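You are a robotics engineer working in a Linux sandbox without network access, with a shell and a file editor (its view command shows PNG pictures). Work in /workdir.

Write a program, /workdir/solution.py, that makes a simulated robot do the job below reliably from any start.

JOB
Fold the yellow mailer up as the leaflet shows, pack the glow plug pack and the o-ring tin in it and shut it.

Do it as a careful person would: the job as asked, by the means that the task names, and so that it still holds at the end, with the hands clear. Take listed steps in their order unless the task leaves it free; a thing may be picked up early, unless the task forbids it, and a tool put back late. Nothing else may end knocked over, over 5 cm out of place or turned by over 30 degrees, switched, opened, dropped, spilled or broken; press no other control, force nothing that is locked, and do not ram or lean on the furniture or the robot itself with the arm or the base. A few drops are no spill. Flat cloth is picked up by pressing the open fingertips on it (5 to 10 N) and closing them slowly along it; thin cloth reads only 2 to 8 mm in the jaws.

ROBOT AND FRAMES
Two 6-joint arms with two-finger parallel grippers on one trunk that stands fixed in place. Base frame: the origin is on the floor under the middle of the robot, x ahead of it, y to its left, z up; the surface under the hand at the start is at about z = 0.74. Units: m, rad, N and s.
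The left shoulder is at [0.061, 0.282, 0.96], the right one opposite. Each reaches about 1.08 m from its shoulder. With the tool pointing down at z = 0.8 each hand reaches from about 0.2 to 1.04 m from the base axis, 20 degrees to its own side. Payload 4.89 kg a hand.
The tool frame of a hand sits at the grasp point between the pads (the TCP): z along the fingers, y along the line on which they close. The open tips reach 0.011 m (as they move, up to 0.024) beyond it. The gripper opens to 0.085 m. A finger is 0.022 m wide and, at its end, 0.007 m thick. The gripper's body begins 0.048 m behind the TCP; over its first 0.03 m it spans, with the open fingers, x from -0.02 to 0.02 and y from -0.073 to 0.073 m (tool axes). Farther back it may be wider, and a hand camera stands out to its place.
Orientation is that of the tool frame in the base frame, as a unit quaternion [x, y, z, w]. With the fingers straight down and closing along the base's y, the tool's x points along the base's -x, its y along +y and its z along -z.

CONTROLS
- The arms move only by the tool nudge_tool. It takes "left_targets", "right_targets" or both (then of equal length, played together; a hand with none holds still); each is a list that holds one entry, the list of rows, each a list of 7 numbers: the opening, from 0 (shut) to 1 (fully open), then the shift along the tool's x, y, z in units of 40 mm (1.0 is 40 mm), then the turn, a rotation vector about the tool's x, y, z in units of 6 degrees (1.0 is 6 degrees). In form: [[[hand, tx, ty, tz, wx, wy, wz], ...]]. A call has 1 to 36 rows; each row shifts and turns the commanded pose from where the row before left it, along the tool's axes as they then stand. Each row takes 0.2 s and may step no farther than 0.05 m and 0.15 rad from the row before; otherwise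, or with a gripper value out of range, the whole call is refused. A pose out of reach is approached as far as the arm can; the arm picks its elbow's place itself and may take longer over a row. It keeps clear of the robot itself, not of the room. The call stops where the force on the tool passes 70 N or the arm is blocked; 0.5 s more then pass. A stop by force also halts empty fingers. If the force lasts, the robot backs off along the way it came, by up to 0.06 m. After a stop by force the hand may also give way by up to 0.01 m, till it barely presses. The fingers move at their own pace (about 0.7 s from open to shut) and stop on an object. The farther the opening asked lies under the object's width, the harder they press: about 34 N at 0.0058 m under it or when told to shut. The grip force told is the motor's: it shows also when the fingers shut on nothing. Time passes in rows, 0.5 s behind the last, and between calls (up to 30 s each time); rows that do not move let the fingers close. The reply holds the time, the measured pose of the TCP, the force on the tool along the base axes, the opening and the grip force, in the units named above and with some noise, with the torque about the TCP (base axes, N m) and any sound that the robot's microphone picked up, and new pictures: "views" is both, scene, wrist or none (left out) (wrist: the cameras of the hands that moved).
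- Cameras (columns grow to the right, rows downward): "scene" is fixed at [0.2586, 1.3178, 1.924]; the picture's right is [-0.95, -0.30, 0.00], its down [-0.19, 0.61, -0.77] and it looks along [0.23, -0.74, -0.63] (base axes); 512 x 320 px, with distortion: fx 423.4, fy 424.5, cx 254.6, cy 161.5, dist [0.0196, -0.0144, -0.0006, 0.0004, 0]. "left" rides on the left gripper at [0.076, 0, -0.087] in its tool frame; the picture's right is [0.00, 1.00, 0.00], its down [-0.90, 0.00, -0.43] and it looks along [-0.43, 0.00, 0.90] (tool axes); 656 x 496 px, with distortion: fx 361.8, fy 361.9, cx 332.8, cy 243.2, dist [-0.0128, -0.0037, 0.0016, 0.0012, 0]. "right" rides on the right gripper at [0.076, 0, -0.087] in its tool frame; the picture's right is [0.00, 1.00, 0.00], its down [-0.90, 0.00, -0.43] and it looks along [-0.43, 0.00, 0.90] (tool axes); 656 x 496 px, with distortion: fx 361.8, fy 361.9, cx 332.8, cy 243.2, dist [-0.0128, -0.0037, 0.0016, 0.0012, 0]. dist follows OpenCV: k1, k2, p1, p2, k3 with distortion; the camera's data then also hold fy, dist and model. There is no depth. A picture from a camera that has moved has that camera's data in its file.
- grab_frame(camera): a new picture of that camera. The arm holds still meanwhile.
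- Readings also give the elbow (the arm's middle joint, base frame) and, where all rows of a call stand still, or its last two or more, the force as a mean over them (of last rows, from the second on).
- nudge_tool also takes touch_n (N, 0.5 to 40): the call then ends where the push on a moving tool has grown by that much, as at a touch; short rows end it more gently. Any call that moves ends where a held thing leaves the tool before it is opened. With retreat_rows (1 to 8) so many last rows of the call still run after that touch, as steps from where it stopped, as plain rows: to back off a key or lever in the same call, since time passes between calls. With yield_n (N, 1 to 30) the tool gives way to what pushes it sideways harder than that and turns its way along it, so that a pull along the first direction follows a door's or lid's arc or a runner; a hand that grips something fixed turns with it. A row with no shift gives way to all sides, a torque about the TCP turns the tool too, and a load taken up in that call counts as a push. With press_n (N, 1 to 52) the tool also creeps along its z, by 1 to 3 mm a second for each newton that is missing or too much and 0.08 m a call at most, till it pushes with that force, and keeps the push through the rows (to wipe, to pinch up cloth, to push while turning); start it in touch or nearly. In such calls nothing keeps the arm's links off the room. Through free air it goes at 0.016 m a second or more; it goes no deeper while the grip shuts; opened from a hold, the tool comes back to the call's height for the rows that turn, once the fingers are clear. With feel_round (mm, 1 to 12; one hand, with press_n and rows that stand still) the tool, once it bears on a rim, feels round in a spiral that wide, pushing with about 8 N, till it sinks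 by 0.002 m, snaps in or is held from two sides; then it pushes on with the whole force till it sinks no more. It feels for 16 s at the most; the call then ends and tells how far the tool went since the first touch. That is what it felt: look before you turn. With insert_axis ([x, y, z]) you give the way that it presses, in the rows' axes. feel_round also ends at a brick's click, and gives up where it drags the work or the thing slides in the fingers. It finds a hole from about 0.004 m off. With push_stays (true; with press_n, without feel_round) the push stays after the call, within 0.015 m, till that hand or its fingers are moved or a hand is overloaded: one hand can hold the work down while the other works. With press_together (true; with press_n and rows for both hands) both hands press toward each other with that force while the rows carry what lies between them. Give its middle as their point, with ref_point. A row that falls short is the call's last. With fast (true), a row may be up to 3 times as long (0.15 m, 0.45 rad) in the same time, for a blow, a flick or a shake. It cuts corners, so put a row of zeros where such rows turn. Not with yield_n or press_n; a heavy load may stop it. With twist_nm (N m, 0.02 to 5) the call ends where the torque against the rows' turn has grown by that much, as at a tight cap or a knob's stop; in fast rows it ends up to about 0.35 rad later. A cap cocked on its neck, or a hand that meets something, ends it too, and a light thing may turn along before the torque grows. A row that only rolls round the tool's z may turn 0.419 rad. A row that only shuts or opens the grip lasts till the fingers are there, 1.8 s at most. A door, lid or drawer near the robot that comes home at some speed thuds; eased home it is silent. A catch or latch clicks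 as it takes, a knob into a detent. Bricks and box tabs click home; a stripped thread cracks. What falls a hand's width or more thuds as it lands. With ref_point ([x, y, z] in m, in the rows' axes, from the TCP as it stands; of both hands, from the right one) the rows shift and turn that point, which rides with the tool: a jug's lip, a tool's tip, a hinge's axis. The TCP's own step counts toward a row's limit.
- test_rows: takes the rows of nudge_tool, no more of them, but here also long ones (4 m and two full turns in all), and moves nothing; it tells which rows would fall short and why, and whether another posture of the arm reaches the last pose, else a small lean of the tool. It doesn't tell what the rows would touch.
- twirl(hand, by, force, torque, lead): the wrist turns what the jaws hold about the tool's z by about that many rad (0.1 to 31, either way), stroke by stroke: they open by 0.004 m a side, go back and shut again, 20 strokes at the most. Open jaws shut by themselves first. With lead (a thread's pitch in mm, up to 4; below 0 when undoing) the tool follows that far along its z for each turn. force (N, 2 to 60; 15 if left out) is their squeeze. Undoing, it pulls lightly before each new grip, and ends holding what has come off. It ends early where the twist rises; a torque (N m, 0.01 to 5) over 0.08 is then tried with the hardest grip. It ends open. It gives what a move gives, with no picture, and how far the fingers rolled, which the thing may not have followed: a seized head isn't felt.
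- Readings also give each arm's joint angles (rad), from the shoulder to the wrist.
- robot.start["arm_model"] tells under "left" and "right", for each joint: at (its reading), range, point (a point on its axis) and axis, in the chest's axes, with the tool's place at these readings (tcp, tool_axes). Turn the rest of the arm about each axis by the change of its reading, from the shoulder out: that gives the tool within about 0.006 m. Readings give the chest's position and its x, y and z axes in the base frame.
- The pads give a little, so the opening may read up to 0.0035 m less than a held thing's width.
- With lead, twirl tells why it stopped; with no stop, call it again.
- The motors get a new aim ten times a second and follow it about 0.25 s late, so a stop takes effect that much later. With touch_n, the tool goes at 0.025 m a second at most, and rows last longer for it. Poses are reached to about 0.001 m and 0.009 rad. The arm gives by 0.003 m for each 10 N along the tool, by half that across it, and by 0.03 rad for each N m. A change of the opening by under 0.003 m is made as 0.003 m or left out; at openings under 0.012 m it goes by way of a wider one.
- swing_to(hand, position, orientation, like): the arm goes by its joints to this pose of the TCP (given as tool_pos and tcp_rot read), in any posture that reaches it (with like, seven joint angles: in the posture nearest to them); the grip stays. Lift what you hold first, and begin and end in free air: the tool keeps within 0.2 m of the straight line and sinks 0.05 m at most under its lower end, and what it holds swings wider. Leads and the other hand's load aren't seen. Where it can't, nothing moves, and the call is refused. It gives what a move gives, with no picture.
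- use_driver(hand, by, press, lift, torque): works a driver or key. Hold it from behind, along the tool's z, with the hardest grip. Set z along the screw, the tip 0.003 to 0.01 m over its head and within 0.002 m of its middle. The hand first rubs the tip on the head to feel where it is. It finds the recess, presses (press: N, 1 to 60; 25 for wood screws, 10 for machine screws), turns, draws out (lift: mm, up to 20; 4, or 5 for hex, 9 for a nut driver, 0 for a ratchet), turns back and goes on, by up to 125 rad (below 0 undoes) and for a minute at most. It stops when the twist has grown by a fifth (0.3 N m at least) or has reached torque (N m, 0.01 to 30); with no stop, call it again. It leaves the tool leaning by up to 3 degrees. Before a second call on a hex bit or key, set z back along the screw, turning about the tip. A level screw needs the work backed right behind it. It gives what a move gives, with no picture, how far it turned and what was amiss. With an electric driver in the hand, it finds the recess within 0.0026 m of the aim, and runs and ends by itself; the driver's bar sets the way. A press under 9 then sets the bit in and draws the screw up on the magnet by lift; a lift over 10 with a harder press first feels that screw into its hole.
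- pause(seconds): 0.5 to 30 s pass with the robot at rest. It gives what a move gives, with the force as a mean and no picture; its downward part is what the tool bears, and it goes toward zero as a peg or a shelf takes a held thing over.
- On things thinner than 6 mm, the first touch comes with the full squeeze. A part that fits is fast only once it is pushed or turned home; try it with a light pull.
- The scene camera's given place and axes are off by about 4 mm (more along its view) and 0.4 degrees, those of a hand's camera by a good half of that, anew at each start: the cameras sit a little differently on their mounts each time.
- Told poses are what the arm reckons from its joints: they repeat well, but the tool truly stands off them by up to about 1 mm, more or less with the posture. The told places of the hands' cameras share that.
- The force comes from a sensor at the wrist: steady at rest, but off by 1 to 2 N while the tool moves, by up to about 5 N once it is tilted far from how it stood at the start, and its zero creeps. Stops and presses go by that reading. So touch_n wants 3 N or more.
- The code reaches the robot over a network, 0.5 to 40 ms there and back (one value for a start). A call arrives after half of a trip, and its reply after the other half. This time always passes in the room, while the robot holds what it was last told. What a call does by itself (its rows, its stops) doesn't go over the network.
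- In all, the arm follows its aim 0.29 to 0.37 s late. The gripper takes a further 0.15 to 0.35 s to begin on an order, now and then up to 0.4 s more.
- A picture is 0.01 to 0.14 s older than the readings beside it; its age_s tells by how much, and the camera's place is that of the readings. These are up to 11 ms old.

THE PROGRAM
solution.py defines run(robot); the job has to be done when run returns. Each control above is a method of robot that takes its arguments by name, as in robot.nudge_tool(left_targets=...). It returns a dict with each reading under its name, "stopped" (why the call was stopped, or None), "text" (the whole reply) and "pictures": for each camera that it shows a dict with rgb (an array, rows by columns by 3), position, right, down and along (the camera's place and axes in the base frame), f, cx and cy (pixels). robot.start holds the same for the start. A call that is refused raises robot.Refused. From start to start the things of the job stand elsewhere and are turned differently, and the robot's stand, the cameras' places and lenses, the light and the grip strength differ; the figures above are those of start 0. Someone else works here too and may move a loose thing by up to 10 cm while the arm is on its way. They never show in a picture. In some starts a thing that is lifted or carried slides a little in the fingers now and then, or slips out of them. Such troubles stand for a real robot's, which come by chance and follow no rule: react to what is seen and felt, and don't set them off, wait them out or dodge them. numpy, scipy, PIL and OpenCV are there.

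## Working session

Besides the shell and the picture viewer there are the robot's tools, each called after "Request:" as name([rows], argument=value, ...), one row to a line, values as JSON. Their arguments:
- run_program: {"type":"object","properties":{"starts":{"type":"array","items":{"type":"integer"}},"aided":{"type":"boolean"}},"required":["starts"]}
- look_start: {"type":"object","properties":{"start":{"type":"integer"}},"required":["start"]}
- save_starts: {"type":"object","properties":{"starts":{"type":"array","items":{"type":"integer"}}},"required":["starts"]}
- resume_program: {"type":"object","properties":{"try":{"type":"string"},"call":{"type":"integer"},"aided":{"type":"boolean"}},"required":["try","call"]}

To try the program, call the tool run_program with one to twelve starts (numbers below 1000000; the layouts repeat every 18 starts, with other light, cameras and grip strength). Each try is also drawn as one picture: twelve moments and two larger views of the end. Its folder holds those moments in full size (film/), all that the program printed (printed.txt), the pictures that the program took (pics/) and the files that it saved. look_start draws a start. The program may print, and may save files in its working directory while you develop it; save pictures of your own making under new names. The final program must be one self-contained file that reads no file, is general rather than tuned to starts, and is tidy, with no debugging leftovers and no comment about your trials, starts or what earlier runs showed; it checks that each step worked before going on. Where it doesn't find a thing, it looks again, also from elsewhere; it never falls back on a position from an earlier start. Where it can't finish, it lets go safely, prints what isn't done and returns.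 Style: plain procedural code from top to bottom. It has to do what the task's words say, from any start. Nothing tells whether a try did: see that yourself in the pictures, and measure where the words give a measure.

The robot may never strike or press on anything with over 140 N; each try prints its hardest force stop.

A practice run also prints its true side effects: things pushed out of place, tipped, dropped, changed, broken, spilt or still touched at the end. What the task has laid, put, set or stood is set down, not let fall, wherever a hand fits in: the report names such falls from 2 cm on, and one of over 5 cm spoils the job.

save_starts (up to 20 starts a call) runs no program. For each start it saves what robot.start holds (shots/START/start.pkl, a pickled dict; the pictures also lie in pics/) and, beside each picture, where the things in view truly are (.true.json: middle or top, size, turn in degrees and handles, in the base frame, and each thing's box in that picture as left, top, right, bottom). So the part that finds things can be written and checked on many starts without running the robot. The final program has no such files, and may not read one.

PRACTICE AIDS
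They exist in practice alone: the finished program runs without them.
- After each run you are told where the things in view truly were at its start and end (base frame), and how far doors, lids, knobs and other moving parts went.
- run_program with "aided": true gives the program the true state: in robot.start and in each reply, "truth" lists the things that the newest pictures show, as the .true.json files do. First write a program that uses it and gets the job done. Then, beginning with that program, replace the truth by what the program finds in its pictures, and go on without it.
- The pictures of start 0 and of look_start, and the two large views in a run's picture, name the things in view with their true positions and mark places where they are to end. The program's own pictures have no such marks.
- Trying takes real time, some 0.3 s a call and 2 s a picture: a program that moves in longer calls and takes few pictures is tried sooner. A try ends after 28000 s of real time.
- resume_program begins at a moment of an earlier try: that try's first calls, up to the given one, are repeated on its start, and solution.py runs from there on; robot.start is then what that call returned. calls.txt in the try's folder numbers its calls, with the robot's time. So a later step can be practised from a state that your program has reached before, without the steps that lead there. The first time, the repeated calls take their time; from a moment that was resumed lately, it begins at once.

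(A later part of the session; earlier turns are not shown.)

```bash
cd /workdir && cat ops.py
```

```text
# ---------------------------------------------------------------- looking

# Places to look from: over the whole table (robot's frame), and at the mailer (about its middle). All for the right hand.
OVERVIEWS = ([230, 640, 420, 0, 0, 8, 0], [230, 640, 420, 0, 0, -12, 0], [420, 680, 380, 0, -8, 0, 0], [150, 560, 420, 0, 0, 12, 0])
CLOSE_VIEWS = ([190, -70, 250, 0, 38, -13, 0], [170, -60, 340, 0, 26, -8, 0], [230, -10, 300, 0, 35, 0, 0])
TURNED_VIEWS = ([130, 60, 280, 85, 5, 0, 0], [190, 40, 280, -85, 25, 0, 0])


def search(what, find, least=1):
    """Look over the table from one place after another until find makes something of the pictures."""
    robot_frame()
    shots = []
    for count, way in enumerate(OVERVIEWS, 1):
        both(way)
        shots += take(*HANDS)
        found = find(shots) if count >= least else None
        if found is not None:
            return found, shots
    keep('lost', shots)  #dev
    raise Failed(f'the {what} was not found')


def search_item(name):
    return search(name, lambda shots: find_item(name, shots))[0]


def calibrate():
    """Find how the cameras sit on the hands from the flat blank, seen from six sides."""
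    for needed in (0.75, 0.65, 0.45):
        set_frame(S['est']['x'], S['est']['y'], -90)
        shots = []
        for way in (*TURNED_VIEWS, CLOSE_VIEWS[0]):
            both(way)
            shots += take(*HANDS)
        est, agree = fit(shots, S['est'], dict(x=30, y=30, yaw=10, z=1, blur=0.5) | MOUNTS, spans=(14, 8, 5, 3, 3))
        keep('calibrate', shots)  #dev
        if agree > needed:
            S['est'] = est
            compare(f'calibrated {agree:.2f}')  #dev
            return
        say('calibration failed', agree)  #dev
        S['est'], _ = search('mailer', find_blank)
    raise Failed('the blank does not look as it should')


def look(*parts):
    """Measure where the mailer stands and how far these parts are folded. Leaves the work frame on the mailer."""
    for way in CLOSE_VIEWS:
        set_frame(S['est']['x'], S['est']['y'], -90 + np.clip(wrap(S['est']['yaw'] + 90), -20, 20))
        both(way)
        shots = take(*HANDS)
        keep('look', shots)  #dev
        est, agree = measure(shots, S['est'], parts)
        if agree < 0.6:
            say('wide look', agree)  #dev
            rough = S['est']
            for scale in (3, 1, 0.5):
                for name, step in (('x', 6), ('y', 6), ('yaw', 2)):
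                    rough = scan(shots, rough, name, rough[name] + scale * step * np.arange(-7, 8))
            for names in (parts, [name for name in PANELS if name != 'base']):
                if agree < 0.6:
                    est, agree = max((est, agree), measure(shots, rough, names), key=lambda result: result[1])
        if agree > 0.5:
            S['est'] = est
            mailer_frame()
            compare(f'look {agree:.2f}', parts)  #dev
            return
    if S['est']['front'] > 20:
        raise Failed('the mailer does not look as it should')
    S['est'].update(dict.fromkeys(PANELS, 0.0))
    S['est'], _ = search('mailer', find_blank)
    mailer_frame()


# ---------------------------------------------------------------- the items

def holds_item(h):
    return S['reply'][h + '_gripper_force'] > 1 and width(h) > S['gap'][h] + 0.7


def pick_up(name):
    """Take an item by its middle and lift it just off the table. Gives the side of the hand that holds it."""
    place = S['items'].pop(name, None)
    if place is None:
        place = search_item(name)
    robot_frame()
    side = -1 if place[1] > 0 else 1
    h, (_, length, breadth) = hand(side), ITEMS[name]

    def over(z, gap=85):
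        x, y, direction = in_frame(place)
        roll = 0 if length == breadth else aim(h)[3] + wrap(2 * (direction + 90 - aim(h)[3])) / 2
        return [x, y, z, roll if abs(roll) < 110 else wrap(roll + 180), 0, 0, gap]

    go(h, over(max(aim(h)[2], 280)))
    for z in (190, 60, 60, 60):
        go(h, over(z))
        shots = take(h)
        keep('item', shots)  #dev
        before, place = place, find_item(name, shots)
        if place is None:
            raise Slip(f'the {name} is no longer there')
        if z == 60 and np.linalg.norm(place[:2] - before[:2]) < 8:
            break
    go(h, over(35, breadth + 26))
    go(h, over(7, breadth + 26), touch_n=6)
    go(h, *[over(7, breadth + 5)] * 3, *[over(7, breadth - 3)] * 4)
    say(name, place, f'grip {width(h):.1f}', S['reply'][h + '_gripper_force'])  #dev
    if not holds_item(h) or width(h) > breadth + 4:
        raise Slip(f'the jaws missed the {name}')
    S['carrying'] = True
    shift(h, (0, 0, 9), step=3)
    return side


def carry(h, *ways):
    go(h, *ways, step=25)
    if not holds_item(h):
        raise Slip('the item slipped out of the jaws')


def lower_item(h, z):
    """Go down to that height, or until something bears the item or the hand."""
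    try:
        shift(h, (0, 0, z - aim(h)[2]), step=6, touch_n=3)
    except Slip:
        pass


def release_item(h, margin):
    S['carrying'] = False
    stand(h, S['gap'][h] + margin, 4)


def set_aside(name, spot):
    h = hand(pick_up(name))
    carry(h, [*in_frame([*spot, 0])[:2], *aim(h)[2:]])
    lower_item(h, 6)
    release_item(h, 22)
    S['items'][name] = np.array([*spot, aim(h)[3]])
    shift(h, (0, 0, 290))


def turning_place(yaw):
    """Where the blank is turned: near the table's edge, but farther in while its lid hangs over."""
    return S['edge'] + 85 + 40 * max(sind(yaw), 0), 0, yaw


def clear_table():
    """Set the items aside that lie where the blank and the hands will go."""
    for _ in range(8):
        S['est'], shots = search('mailer', find_blank, least=2)
        keep('table', shots)  #dev
        compare('table')  #dev
        _, wood, _ = table_maps(shots)
        busy = (np.abs(GRID[..., 1]) < 300).astype(np.uint8)
        start = np.array([S['est']['x'], S['est']['y']])
        for x, y in np.linspace(start, turning_place(S['est']['yaw'])[:2], 8):
            for panel, (axes, offset) in zip(PANELS.values(), placed({**S['est'], 'x': x, 'y': y}).values()):
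                cv2.fillPoly(busy, [to_cells(np.array(panel[3]) @ axes[:2, :2].T + offset[:2])], 1)
        room = distance_to(busy)
        all_clear = True
        for name, (_, length, breadth) in ITEMS.items():
            place = find_item(name, shots)
            S['items'][name] = place = search_item(name) if place is None else place
            radius = length / 2 + 4
            column, row = to_cells(place)
            if room[row, column] > radius:
                continue
            all_clear = False
            bare = cv2.medianBlur((wood > 0.3).astype(np.uint8), 7)
            cv2.circle(bare, (int(column), int(row)), int((radius + 15) / CELL), 1, -1)
            good = (room > radius + 18) & (distance_to(bare == 0) > radius + 12) & (GRID[..., 1] * place[1] > 0)
            good &= (GRID[..., 0] > S['edge'] + radius + 30) & (GRID[..., 0] < S['edge'] + 330) & (np.linalg.norm(GRID, axis=2) < 980)
            if not good.any():
                raise Failed(f'there is no room to set the {name} aside')
            try:
                set_aside(name, GRID[good][np.argmin(np.linalg.norm(GRID[good] - place[:2], axis=1))])
            except Slip as slip:
                say('slip', slip)  #dev
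                withdraw()
                break
        if all_clear:
            return
    raise Failed('the items could not be set aside')


def lay_in(name, spot, top):
    """Carry an item into the box and let it go over that spot, where its top will be that high."""
    side = pick_up(name)
    mailer_frame()
    h = hand(side)
    x, _, z, roll, _, _, gap = aim(h)
    # The hand leans forward to clear the upright lid; the pack's length runs across the box.
    roll, lean = (0, -4) if name == 'o-ring tin' else (90 if roll > 0 else -90, -7)
    low, high = [side * 200, -10, z, roll, 0, 0, gap], [side * 200, -30, 88, roll, 0, lean, gap]
    above = [[spot[0], -30, 88, roll, 0, lean, gap], [*spot, 85, roll, 0, lean, gap]]
    carry(h, [side * max(abs(x), 220), -10, *aim(h)[2:]], low)
    carry(h, high, *above)
    lower_item(h, top - 11)
    show('down', h)  #dev
    if where(h)[2] > top + 8:
        carry(h, *above[::-1], high, moved(low, (0, 0, 15)))
        lower_item(h, 6)
        raise Slip(f'the {name} did not go into the box')
    release_item(h, 10)
    go(h, [*spot, 100, roll, 0, lean, gap + 10], [spot[0], -50, 130, roll, 0, lean, gap + 10], [side * 150, -70, 230, roll / 2, side * 15, lean, 0])


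def item_in_box(name, top):
    """Where an item lies in the box, seen from above, as (X, Y, direction). None where it is not there."""
    for side, roll in ((-1, 0), (1, 90)):
        h = hand(side)
        mailer_frame()
        go(h, [0, -30, 240, roll, 0, -5, 85], [-roll / 2, -10 - roll / 4, 150, roll, 0, -8, 85])
        shots = take(h)
        keep('inside', shots)  #dev
        place = find_item(name, shots, top)
        go(h, [0, -40, 240, roll, 0, -5, 0], mirror(side, CLOSE_VIEWS[0]))
        say(name, 'inside', None if place is None else in_frame(place))  #dev
        if place is not None and np.all(np.abs(in_frame(place)[:2]) < [70, 45]):
            return in_frame(place)
    return None


def slide_item(place, spot, top):
    """Move an item that lies in the box under a light press of the fingertips."""
    ways = [[x, y, top + 3, 0, 0, -8, 0] for x, y in np.linspace(place[:2], spot, 6)]
    go('left', moved(ways[0], (0, -25, 200)), moved(ways[0], (0, 0, 60)))
    go('left', ways[0], touch_n=6)
    go('left', *[ways[0]] * 4, *ways, press_n=5)
    lift_off('left')
    shift('left', (0, -30, 170))


def pack(name, spot, top, least, most):
    """Lay an item on a spot in the box, and see that its middle lies between least and most (X, Y). Gives where it lies."""
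    place = None
    for _ in range(6):
        try:
            if place is None:
                lay_in(name, spot, top)
            else:
                slide_item(place, spot, top)
        except Slip as slip:
            say('slip', slip)  #dev
            withdraw()
        look()
        place = item_in_box(name, top)
        if place is not None and np.all(place[:2] > least) and np.all(place[:2] < most):
            return place
    raise Failed(f'the {name} is not in the box')


# ---------------------------------------------------------------- bringing the blank to the table's edge

def drag(*poses):
    """Slide and turn the blank through these poses (x, y, yaw) under two hands that press on it."""
    robot_frame()
    path = np.array([[S['est'][key] for key in ('x', 'y', 'yaw')], *poses], float)
    middle = (path[0, 2] + path[-1, 2]) / 2

    def ways(*poses, z=7):
        return {hand(side): [[-y + side * 92 * cosd(yaw - middle), x + side * 92 * sind(yaw - middle), z, yaw - middle, 0, 0, 0]
                             for x, y, yaw in poses] for side in (-1, 1)}

    move(ways(path[0], z=250))
    move(ways(path[0], z=30))
    move(ways(path[0]), touch_n=10)
    move(ways(*[path[0]] * 5), press_n=10)
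    steps = [pose for a, b in zip(path, path[1:])
             for pose in np.linspace(a, b, int(max(np.linalg.norm(b[:2] - a[:2]) / 12, abs(b[2] - a[2]) / 4)) + 3)[1:]]
    move(ways(*steps), press_n=10)
    move({h: [moved(aim(h), (0, 0, 30)), moved(aim(h), (0, 0, 240))] for h in HANDS})
    settle(*HANDS)


def position_blank(slack):
    """Bring the blank square to the table's front edge, so that its front wall hangs over."""
    x = S['edge'] + 58
    for _ in range(14):
        est = S['est']
        off = wrap(S['square'] - est['yaw'])
        if abs(off) < slack / 2 and abs(est['x'] - x) < slack and abs(est['y']) < 4 * slack:
            mailer_frame()
            return
        try:
            if abs(off) < 30:
                drag((x, 0, est['yaw'] + off))
            else:
                drag(turning_place(est['yaw']), turning_place(est['yaw'] + np.clip(off, -70, 70)))
        except Slip as slip:
            say('slip', slip)  #dev
            withdraw()
        if est['back'] < 20:
            S['est'], _ = search('mailer', find_blank)
            compare('dragged')  #dev
        else:
            est.update(x=x, y=0, yaw=S['square'])
            look('back')
    raise Failed('the blank could not be brought to the edge of the table')


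# ---------------------------------------------------------------- the front and back walls

def on_wall(end, x, angle, roll, lean_x, lean_y):
    """Fingertips on the outer face of the front (end -1) or back (+1) wall, which is raised by that angle."""
    normal = np.array([0, -end * sind(angle), cosd(angle)])
    point = np.array([x, end * (51.4 + 50 * cosd(angle)), 1.4 + 50 * sind(angle)])
    return touching(point - 1.4 * normal, normal, roll, lean_x, lean_y)


def set_crease(end, way):
    """Push a wall on past upright until its ears meet the flat side walls, and let the crease set."""
    for angle in np.arange(132, 156, 2.5):
        go('right', way(angle), way(angle))
        if force('right') @ [0, end * sind(angle), -cosd(angle)] > 6:
            break
    call('pause', seconds=6)
    show(f'crease {angle}', 'right')  #dev


def raise_back_wall():
    def under_flap(angle):
        return np.array([45, 51.4 + 185 * cosd(angle), 185 * sind(angle), 0, 58, 0, 0])

    def way(angle):
        return on_wall(1, 15, angle, 90, np.interp(angle, [80, 115], [28, 10]), np.interp(angle, [75, 95, 130], [36, 33, 5]))

    def behind_lid(x, angle, radius, lean_x, lean_y):
        return moved(on_wall(1, x, angle, 90, lean_x, lean_y), (radius - 50) * np.array([0, cosd(angle), sind(angle)]))

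    flat = S['est']['back'] < 20
    if flat:
        position_blank(9)
    first = 7 if flat else min(S['est']['back'] - 13, 60)
    go('right', moved(under_flap(first), (110, 0, 80)), moved(under_flap(first), (70, 0, 0)))
    if flat:
        # Pressing the overhanging front wall down rocks the lid's end up, so that a finger gets under it.
        go('left', [-30, -95, 60, -90, 0, 0, 0], [-30, -95, 6, -90, 0, 0, 0])
        shift('left', (0, 1, -16), step=3)
    go('right', under_flap(first), step=15)
    if flat:
        shift('left', (0, -1, 16), step=3)
    press_on('left', (-35, -22, 3), -40, -28, -46, 30, approach=40)
    go('right', *[under_flap(angle) for angle in np.linspace(first + 3, 100, 16)])
    go('right', behind_lid(35, 100, 185, 15, 30), behind_lid(25, 97, 120, 15, 32), way(95), step=15)
    go('right', way(105), way(115), way(125), step=6)
    set_crease(1, way)
    go('right', *[way(angle) for angle in (120, 105, 95, 85, 70)], step=6)
    go('right', [70, 100, 45, 90, 28, 32, 0], [170, 105, 60, 90, 25, 20, 0], [220, 100, 120, 90, 0, 0, 0], step=20)
    lift_off('left')
    go('left', [-80, -80, 110, -30, -30, -15, 0])
    S['est']['back'] = 78


def raise_front_wall():
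    def way(angle):
        return on_wall(-1, 25, angle, np.interp(angle, [70, 125], [20, 0]), 20, np.interp(angle, [60, 120], [-30, -5]))

    if S['est']['front'] < 20:
        position_blank(14)
    go('right', [220, -100, 120, 0, 10, 0, 0], [25, -150, 40, 20, 20, -30, 0], [25, -130, -25, 20, 20, -30, 0])
    press_on('left', (-35, 15, 3), -10, -35, -8, 35, approach=70)
    go('right', [25, -100, -12, 20, 20, -30, 0], *[way(angle) for angle in range(20, 131, 10)], step=6)
    set_crease(-1, way)
    go('right', *[way(angle) for angle in (115, 100, 85, 70, 60)], step=8)
    go('right', [25, -120, 100, 0, 10, 0, 0], [200, -100, 110, 0, 30, 0, 0])
    lift_off('left')
    go('left', [-60, -10, 110, -10, -30, -8, 0])
    S['est']['front'] = 82


# ---------------------------------------------------------------- ears and wings

def swing_in(side, end, crease, z, sweep):
    """Fold an ear or wing about its upright crease, far enough past square that it springs back to square.

    The sweep lists its angles with the finger's distance from the crease.
    """
    def way(angle, radius):
        normal = np.array([-sind(angle), -end * cosd(angle), 0])
        point = np.array([crease + radius * cosd(angle), end * (51.7 - radius * sind(angle)), z])
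        return mirror(side, touching(point - 1.4 * normal, normal, 0, 50, 0))

    h, path = hand(side), [way(*stage) for stage in sweep]
    behind = moved(path[0], (0, end * 24, 0))
    go(h, moved(behind, (side * 70, 0, 45)), behind)
    go(h, *path, step=6)
    call('pause', seconds=5.5)
    show('swung', h)  #dev
    go(h, *path[-2:3:-1], step=8)
    go(h, mirror(side, [125, end * 21, z + 16, 0, 50, 0, 0]), mirror(side, [185, end * 21, z + 50, 0, 50, 0, 0]))


def fold_ears(side):
    def on_front(y, z, gap):
        return mirror(side, [-42 - 0.36 * (z - 22), y, z, -90, -20, 0, gap])

    holder = hand(-side)
    pinch(holder, on_front(-55, 85, 45), on_front(-55, 22, 45), on_front(-51.4, 22, 0), 2.8)
    shift(holder, (0, 0, -1.5))
    for end, name in ((1, ('back ear', side)), (-1, ('front ear', side))):
        if S['est'][name] < EAR_FOLDED:
            swing_in(side, end, 80, 26, ((0, 36), (20, 36), (40, 36), (60, 36), (80, 36), (105, 28), (120, 32), (135, 37), (148, 38)))
            S['est'][name] = 83
    go(holder, on_front(-51.4, 22, 0), *[on_front(-54, 22, 45)] * 5)
    go(holder, on_front(-54, 110, 45))


def on_flap(side, angle, gap, up=0):
    """The pose of this side's hand on the tuck flap, which is bent forward by that angle while the lid stands upright."""
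    axes = turn([angle, 0, 0]) @ turn([0, side * 20, 0]) @ attitude(side * 90, 0, 0)
    tip = np.array([0, 52, 160]) + turn([angle, 0, 0]) @ [side * 0.36 * up, 0, 12 + up]
    return S['origin'] + S['axes'] @ (tip - axes[:, 2] * finger_reach(gap)), S['axes'] @ axes, gap


def grip_flap(side):
    angle = max(S['est']['flap'], 0) if S['est']['flap'] > 10 else 0
    pinch(hand(side), *[to_way(*on_flap(side, angle, gap, up)) for gap, up in ((50, 65), (50, 0), (0, 0))], 2.8)
    return angle


def fold_wing(side):
    grip_flap(-side)
    swing_in(side, 1, 72, 132, ((0, 40), (20, 40), (40, 40), (60, 40), (80, 40), (105, 32), (120, 36), (135, 39), (150, 40)))
    let_go(hand(-side), 50, 70)
    S['est']['wing', side] = 88


# ---------------------------------------------------------------- the side walls

def astride(side, inner, outer, z, lean=-13):
    """Jaws that straddle this side's wall, with their pads at these distances from the box's middle.

    The hand leans forward so that its body clears the upright lid and its palm stays over the middle of the wall.
    """
    return mirror(side, [(inner + outer) / 2, np.interp(lean, [-40, -13], [23, 3]), z, 0, 0, lean, outer - inner])


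def grip_back_ear(side):
    """Hold the box by the back ear of this side, and stand the back wall upright with it."""
    def way(angle, up, gap, x):
        inboard = 24 + 0.36 * up
        return mirror(side, [x, 51.4 - inboard * sind(angle) + (16 + up) * cosd(angle),
                             1.4 + inboard * cosd(angle) + (16 + up) * sind(angle), 0, 0, 70 - angle, gap])

    h, angle = hand(side), S['est']['back']
    pinch(h, way(angle, 70, 34, 83), way(angle, 0, 34, 83), way(angle, 0, 0, 80), 2.8)
    go(h, *[way(upright, 0, 0, 80) for upright in np.linspace(angle, 88, 5)])
    shift(h, (0, 0, -5), step=2)


def grip_side_wall(side):
    h = hand(side)
    pinch(h, astride(side, 62, 98, 80), astride(side, 62, 98, 22), astride(side, 80, 80, 22), 9.6)
    shift(h, (0, 0, -3))


def rock(side, angle):
    """With the other side's hand, tip the box about its far bottom edge so that this side rises."""
    h = hand(-side)
    position, axes = S['told'][h]
    pivot = S['origin'] + S['axes'] @ [-side * 83, 0, 0]
    turns = [turn(S['axes'][:, 1] * -side * angle * part) for part in np.linspace(0.2, 1, 5)]
    play({h: [(pivot + tip @ (position - pivot), tip @ axes, S['gap'][h]) for tip in turns]})


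def roll_flat_wall(side):
    """Raise a flat side wall and bend its inner half over the ears, so that the open jaws come to straddle it."""
    def rising(angle):
        normal = np.array([-sind(angle), 0, cosd(angle)])
        point = np.array([83.3 + 105 * cosd(angle), -8, 1.4 + 105 * sind(angle)])
        return mirror(side, touching(point - 1.4 * normal, normal, 0, np.interp(angle, [20, 90], [45, 15]), np.interp(angle, [20, 60], [0, -13])))

    def rolling(angle):
        normal = np.array([-cosd(angle), 0, -sind(angle)])
        point = np.array([83.3 - 6.9 * sind(angle / 2) - 38 * sind(angle), -8, 60.4 + 6.9 * cosd(angle / 2) + 38 * cosd(angle)])
        return mirror(side, touching(point - 1.4 * normal, normal, 0, np.interp(angle, [0, 60], [15, 0]), -13, np.interp(angle, [20, 70], [0, 55])))

    h = hand(side)
    go(h, mirror(side, [240, 0, 100, 0, 45, 0, 0]), mirror(side, [240, 0, 11, 0, 45, 0, 0]))
    rock(side, 8)
    go(h, mirror(side, [195, 0, 11, 0, 45, 0, 0]), step=10)
    rock(side, -8)
    go(h, *[rising(angle) for angle in range(15, 91, 5)], step=12)
    go(h, *[rolling(angle) for angle in range(10, 81, 10)], step=5)
    go(h, astride(side, 46, 101, 66), astride(side, 46, 101, 50), step=4)


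def roll_curled_wall(side):
    """Scoop up a side wall that has sprung open again, with its curled inner half between the open jaws."""
    def scooping(angle, radius=50, lean=50, gap=85):
        x, z = 83.3 + radius * cosd(angle) + 2 * sind(angle), max(radius * sind(angle), 8)
        return mirror(side, [x - gap / 2 * cosd(lean), 0, z + gap / 2 * sind(lean), 0, lean, np.interp(angle, [30, 80], [0, -13]), gap])

    h, first = hand(side), np.clip(S['est']['wall', side] - 15, 8, 45)
    go(h, moved(scooping(first, 100), (0, 0, 90)), scooping(first, 100))
    go(h, *[scooping(angle) for angle in np.linspace(first, 90, 12)], step=8)
    go(h, scooping(90, lean=35, gap=70), scooping(90, lean=15, gap=50), step=5)


def lock_side_wall(side):
    """Fold the inner half down between the jaws and press on the wall's top with the palm until the tab clicks home."""
    def work(*stages, step):
        # The holding hand is told its pose as well, so that it keeps its load if the move is interrupted.
        move({h: [astride(side, *stage) for stage in stages], holder: [held] * len(stages)}, step=step)

    h, holder, clicks = hand(side), hand(-side), S['clicks']
    held = aim(holder)
    work((46, 87, 45, -20), (48, 86, 27, -36), (58, 85, 26, -40), (62, 85, 26, -40), step=4)
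    for inner in (77, 79, 76):
        work(*[(stage, 85, 26, -40) for stage in (66, 70, inner, inner, inner, inner)], step=4)
        show('pinch', h, holder)  #dev
        for z in range(18, -16, -3):
            work((inner, 85, z, -40), step=1.5)
            if force(h)[2] > (34 if S['clicks'] > clicks else 44):
                break
        call('pause', seconds=1)
        show('pressed', h)  #dev
        if S['clicks'] > clicks:
            break
        work((inner, 85, where(h)[2], -40), *[(66, 85, where(h)[2], -40)] * 3, step=4)
    let_go(h, 36)


def fold_side_wall(side):
    holder, est, clicks = hand(-side), S['est'], S['clicks']
    second = est['wall', -side] > WALL_LOCKED
    if second:
        grip_side_wall(-side)
    else:
        grip_back_ear(-side)
    if est['top', side] + est['inner', side] < 50:
        roll_flat_wall(side)
    else:
        roll_curled_wall(side)
    est.update({('wall', side): 45, ('top', side): 40, ('inner', side): 65})
    lock_side_wall(side)
    if S['clicks'] > clicks:
        est.update({'front': 89, 'back': 89.5, ('wall', side): 90, ('top', side): 88, ('inner', side): 92,
                    ('front ear', side): 90, ('back ear', side): 90})
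        if second:
            # The finished box is set back from the table's edge, but kept within reach.
            back = max(min(S['edge'] + 110, 660) - est['x'], 0)
            shift(holder, S['axes'].T @ [back, 0, 0], step=10)
            est['x'] += back
    let_go(holder, 36)


# ---------------------------------------------------------------- the lid

def hold_box():
    press_on('right', (83, -34, 62), 0, 57, 0, 18, approach=30)


def bend_flap():
    start = grip_flap(-1)
    hold_box()
    play({'left': [on_flap(-1, angle, 0) for angle in np.linspace(start, 86, 18)[1:]]})
    call('pause', seconds=5)
    show('bent', 'left', 'right')  #dev
    play({'left': [on_flap(-1, angle, 0) for angle in range(80, 49, -5)]})
    let_go('left', 40, 70)
    lift_off('right')
    S['est']['flap'] = 48


def on_lid(lid, radius, out=1.4):
    """A point on the outer face of the lid, which has come down by that angle."""
    return np.array([0, 51.4 - radius * sind(lid) + out * cosd(lid), 60.8 + radius * cosd(lid) + out * sind(lid)])


def finger_at(which, point, lean, gap):
    """The left hand with the tip of its front (-1) or rear (+1) finger at a point.

    The farther it leans away from the robot, the more it tilts toward its own shoulder, which keeps the wrist within reach.
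    """
    tilt = np.clip(1.4 * (lean - 8), 0, 35)
    axes = turn([-lean, 0, 0]) @ turn([0, -tilt, 0]) @ attitude(-90, 0, 0)
    tip = point + turn([-lean, 0, 0]) @ [0, -which * gap / 2, 9 * sind(tilt)]
    return to_way(S['origin'] + S['axes'] @ (tip - axes[:, 2] * finger_reach(gap)), S['axes'] @ axes, gap)


def shut_lid():
    """Squeeze the flap toward the lid between the open fingers, lead it in behind the front wall and press the lid home."""
    def front_finger(lid, flap, radius, gap):
        angle = lid + flap
        point = on_lid(lid, 99.2, 0) + [0, -radius * sind(angle) + 1.4 * cosd(angle), radius * cosd(angle) + 1.4 * sind(angle)]
        return finger_at(-1, point, 32.5 - lid, gap)

    def rear_finger(lid, lean, gap):
        return finger_at(1, on_lid(lid, 65), lean, gap)

    lid, flap = max(S['est']['lid'], 0), S['est']['flap']
    if lid < 64:
        hold_box()
        first = front_finger(lid, flap, 44, 64)
        go('left', [-20, -10, 270, -90, -15, 0, 64], moved(first, (0, 0, 45)), moved(first, (0, 0, 10)))
        go('left', *[front_finger(lid, angle, 44, 64) for angle in np.linspace(flap, 95, 6)], step=5)
        go('left', front_finger(lid, 105, 42, 58), front_finger(lid, 112, 38, 48), *[front_finger(lid, 115, 34, 39)] * 3, step=3)
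        show('squeezed', 'left', 'right')  #dev
        go('left', *[front_finger(angle, 115, 34, 39) for angle in np.linspace(lid, max(lid, 26), 6)], step=5)
        show('lid', 'left', 'right')  #dev
        # The holding hand leaves before the wing comes down past it.
        shift('right', (50, 0, 40), step=15)
        settle('right')
        go('left', *[front_finger(angle, 115, 34, 39) for angle in np.linspace(max(lid, 26), 65, 9)], step=5)
        show('lid', 'left')  #dev
        go('left', rear_finger(66, -26, 45), rear_finger(68, -18, 55), rear_finger(72, -14, 60), step=4)
    else:
        go('left', moved(rear_finger(lid, -10, 60), (0, 0, 90)), moved(rear_finger(lid, -10, 60), (0, 0, 6)))
    go('left', *[rear_finger(angle, -10, 60) for angle in np.linspace(max(lid, 74), 93, 9)], step=4)
    call('pause', seconds=4)
    show('shut', 'left')  #dev
    shift('left', (0, 0, 90), step=15)
    S['est'].update(lid=90, flap=105)
```

```bash
cd /workdir && cat core.py
```

```text
"""Fold the yellow mailer, pack the glow plug pack and the o-ring tin in it, and shut it.

Lengths are in mm and angles in degrees. Moves are written in a work frame, mostly the mailer's: its origin lies on the
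table under the middle of the box's floor, X runs to the right, Y toward the lid and Z up. Side -1 is left, +1 is right.
A waypoint is [X, Y, Z, roll, lean_x, lean_y, gap]: the point between the fingertips, the turn of the hand about the
vertical (at 0 the jaws close along X and the camera is toward -Y), the lean of its body toward X and Y, and the opening.
"""
import itertools
import re

import cv2
import numpy as np
from scipy.spatial.transform import Rotation
from scipy.stats import siegelslopes

HANDS = ('left', 'right')
TABLE = 740.0
UP = np.array([0, 0, 1.0])
ITEMS = {'glow plug pack': ('blue', 118, 42), 'o-ring tin': ('red', 54, 54)}

# What the program knows as it goes: readings, commanded poses, the work frame and the estimate of the mailer.
S = {}


class Slip(Exception):
    """A move did not go as planned; the step can be tried again."""


class Failed(Exception):
    """The job cannot be finished."""


# ---------------------------------------------------------------- geometry

def sind(angle):
    return np.sin(np.radians(angle))


def cosd(angle):
    return np.cos(np.radians(angle))


def atand(y, x):
    return np.degrees(np.arctan2(y, x))


def wrap(angle):
    return (angle + 180) % 360 - 180


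def turn(vector):
    return Rotation.from_rotvec(np.radians(np.array(vector, float))).as_matrix()


def hand(side):
    return 'right' if side > 0 else 'left'


def set_frame(x, y, yaw):
    S.update(origin=np.array([x, y, TABLE]), yaw=yaw, axes=turn([0, 0, yaw]))


def robot_frame():
    set_frame(0, 0, -90)


def mailer_frame():
    set_frame(S['est']['x'], S['est']['y'], S['est']['yaw'])


def in_frame(place):
    """A place (x, y, direction) of the base frame in the work frame."""
    return np.array([*S['axes'][:2, :2].T @ (np.array(place[:2]) - S['origin'][:2]), place[2] - S['yaw']])


def finger_reach(gap):
    """How far the fingertips stand beyond the TCP."""
    return np.interp(gap, [0, 8, 17, 34, 51, 68, 85], [23.9, 24.6, 24.6, 23.3, 20.9, 16.9, 11.1])


def attitude(roll, lean_x, lean_y):
    return turn([-lean_y, lean_x, 0]) @ turn([0, 0, roll]) @ np.array([[0, -1, 0], [-1, 0, 0], [0, 0, -1.0]])


def to_pose(way):
    """A waypoint as the TCP's position and axes in the base frame, and the gap."""
    axes = S['axes'] @ attitude(*way[3:6])
    return S['origin'] + S['axes'] @ np.array(way[:3], float) - axes[:, 2] * finger_reach(way[6]), axes, way[6]


def to_way(position, axes, gap):
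    local = S['axes'].T @ axes
    back = -local[:, 2]
    slant = np.hypot(*back[:2])
    lean = atand(slant, back[2]) * back[:2] / max(slant, 1e-9)
    lens = turn([lean[1], -lean[0], 0]) @ local[:, 0]
    tip = S['axes'].T @ (position + axes[:, 2] * finger_reach(gap) - S['origin'])
    return np.array([*tip, atand(lens[0], -lens[1]), *lean, gap])


def moved(way, step):
    return np.array(way, float) + [*step, 0, 0, 0, 0]


def mirror(side, way):
    """A waypoint that is written for the right side, on this side."""
    return np.array(way, float) * [side, 1, 1, side, side, 1, 1]


def touching(point, normal, roll, lean_x, lean_y, gap=0):
    """The waypoint at which the part of the fingertips that leads along the normal lies at the point."""
    corners = np.array([[a * x, b * (gap / 2 + y), z] for x, y, z in ((11, 6.2, 0), (7, 12.5, -5.5))
                        for a in (1, -1) for b in (1, -1)]) @ attitude(roll, lean_x, lean_y).T
    lead = corners @ normal
    return np.array([*(point - corners[lead > lead.max() - 0.05].mean(0)), roll, lean_x, lean_y, gap])


# ---------------------------------------------------------------- moving

def call(control, **arguments):
    try:
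        reply = getattr(S['robot'], control)(**arguments)
    except S['robot'].Refused as refusal:
        raise Slip(f'a move was refused ({refusal})') from refusal
    note(reply)  #dev
    S['clicks'] += 'click' in str(reply.get('heard'))
    if control != 'grab_frame':
        S['reply'] = reply
    return reply


def measured(h):
    return 1000 * np.array(S['reply'][h + '_tool_pos'], float), Rotation.from_quat(S['reply'][h + '_tcp_rot']).as_matrix()


def force(h):
    return S['axes'].T @ np.array(S['reply'][h + '_contact_force'], float)


def width(h):
    return 1000 * S['reply'][h + '_width']


def aim(h):
    """The waypoint that a hand was last told to go to."""
    return to_way(*S['told'][h], S['gap'][h])


def where(h):
    return to_way(*measured(h), S['gap'][h])


def settle(*hands):
    """In free air: take the commanded pose from the readings."""
    for h in hands:
        S['told'][h] = measured(h)


def play(poses, **options):
    """Run through a list of poses for each hand that moves. Raises Slip where something stops the move."""
    done, total = 0, len(next(iter(poses.values())))
    while done < total:
        part = {h: line[done:done + 36] for h, line in poses.items()}
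        rows = {h + '_targets': [[[b[2] / 85, *(a[1].T @ (b[0] - a[0]) / 40),
                                   *(Rotation.from_matrix(a[1].T @ b[1]).as_rotvec(degrees=True) / 6)]
                                  for a, b in zip([S['told'][h]] + line, line)]] for h, line in part.items()}
        why = call('nudge_tool', **rows, **options)['stopped']
        row = re.search(r'row (\d+)', why or '')
        count = int(np.clip(int(row[1]) if row else 36, 1, min(36, total - done)))
        for h, line in part.items():
            position, axes, S['gap'][h] = line[count - 1]
            if why:
                position, read = measured(h)
                axes = axes if Rotation.from_matrix(axes.T @ read).magnitude() < 0.015 else read
            S['told'][h] = position, axes
            astray = np.linalg.norm(measured(h)[0] - position)
            if 'press_n' not in options and astray > 6 + 0.4 * np.linalg.norm(force(h)):
                say('astray', h, round(astray))  #dev
                settle(h)
                why = 'the arm fell short' if astray > 30 else why
        # Card that slides between the jaws is reported as a lost load; that matters only while an item is carried.
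        if why and (S['carrying'] or 'left the tool' not in why):
            raise Slip(why)
        done += max(count - 1, 1) if why else count


def move(ways, step=35, **options):
    """Take one or both hands through their waypoints, by at most step mm a row."""
    here = {h: aim(h) for h in ways}
    poses = {h: [] for h in ways}
    for goals in zip(*ways.values()):
        goals = dict(zip(ways, np.array(goals, float)))
        rows = 1
        for h in ways:
            change = goals[h] - here[h]
            lean = np.hypot(change[4], change[5])
            rows = max(rows, int(np.ceil(max((np.linalg.norm(change[:3]) + 0.4 * lean) / step, (lean + abs(change[3])) / 7.5))))
        for h in ways:
            poses[h] += [to_pose(here[h] + (goals[h] - here[h]) * i / rows) for i in range(1, rows + 1)]
        here = goals
    play(poses, **options)


def go(h, *ways, **options):
    move({h: ways}, **options)


def both(way):
    move({hand(side): [mirror(side, way)] for side in (-1, 1)})


def shift(h, by, **options):
    go(h, moved(aim(h), by), **options)


def stand(h, gap, rows=3, **options):
    """Keep the TCP still while the fingers go to this gap."""
    S['gap'][h] = gap
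    call('nudge_tool', **{h + '_targets': [[[gap / 85, 0, 0, 0, 0, 0, 0]] * rows]}, **options)


def press_on(h, point, roll, lean_x, lean_y, newton, approach):
    """Hold the work down at a point with the shut fingertips, until this hand is moved again."""
    way = touching(point + 4 * UP, -UP, roll, lean_x, lean_y)
    go(h, moved(way, (0, 0, approach)))
    go(h, way, touch_n=15)
    stand(h, 0, 8, press_n=newton, push_stays=True, insert_axis=list(S['told'][h][1].T @ -UP))
    if where(h)[2] < way[2] - 12:
        raise Slip('there was nothing to hold down')


def lift_off(h):
    shift(h, (0, 0, 30), step=15)
    settle(h)


def pinch(h, above, around, shut, thickness):
    """Come down around a wall of card and shut the jaws on it."""
    go(h, above)
    go(h, around, touch_n=10)
    go(h, shut, shut, step=1)
    stand(h, 0)
    if abs(width(h) - thickness) > 1.5 + 0.15 * thickness:
        raise Slip(f'the jaws missed the card ({width(h):.1f} mm)')


def let_go(h, gap, back=90):
    """Take the load off a hand, open it and draw it back along its axis."""
    shift(h, (0, 0, where(h)[2] - aim(h)[2]))
    stand(h, gap, 4)
    shift(h, -back * S['axes'].T @ S['told'][h][1][:, 2])
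    settle(h)


def withdraw():
    """Free both hands from whatever they are doing and raise them."""
    S['carrying'] = False
    for h in HANDS:
        try:
            if where(h)[2] < 225:
                let_go(h, min(max(width(h) + 12, 30), 85))
                shift(h, (0, 0, max(260 - aim(h)[2], 0)))
        except Slip:
            settle(h)
```

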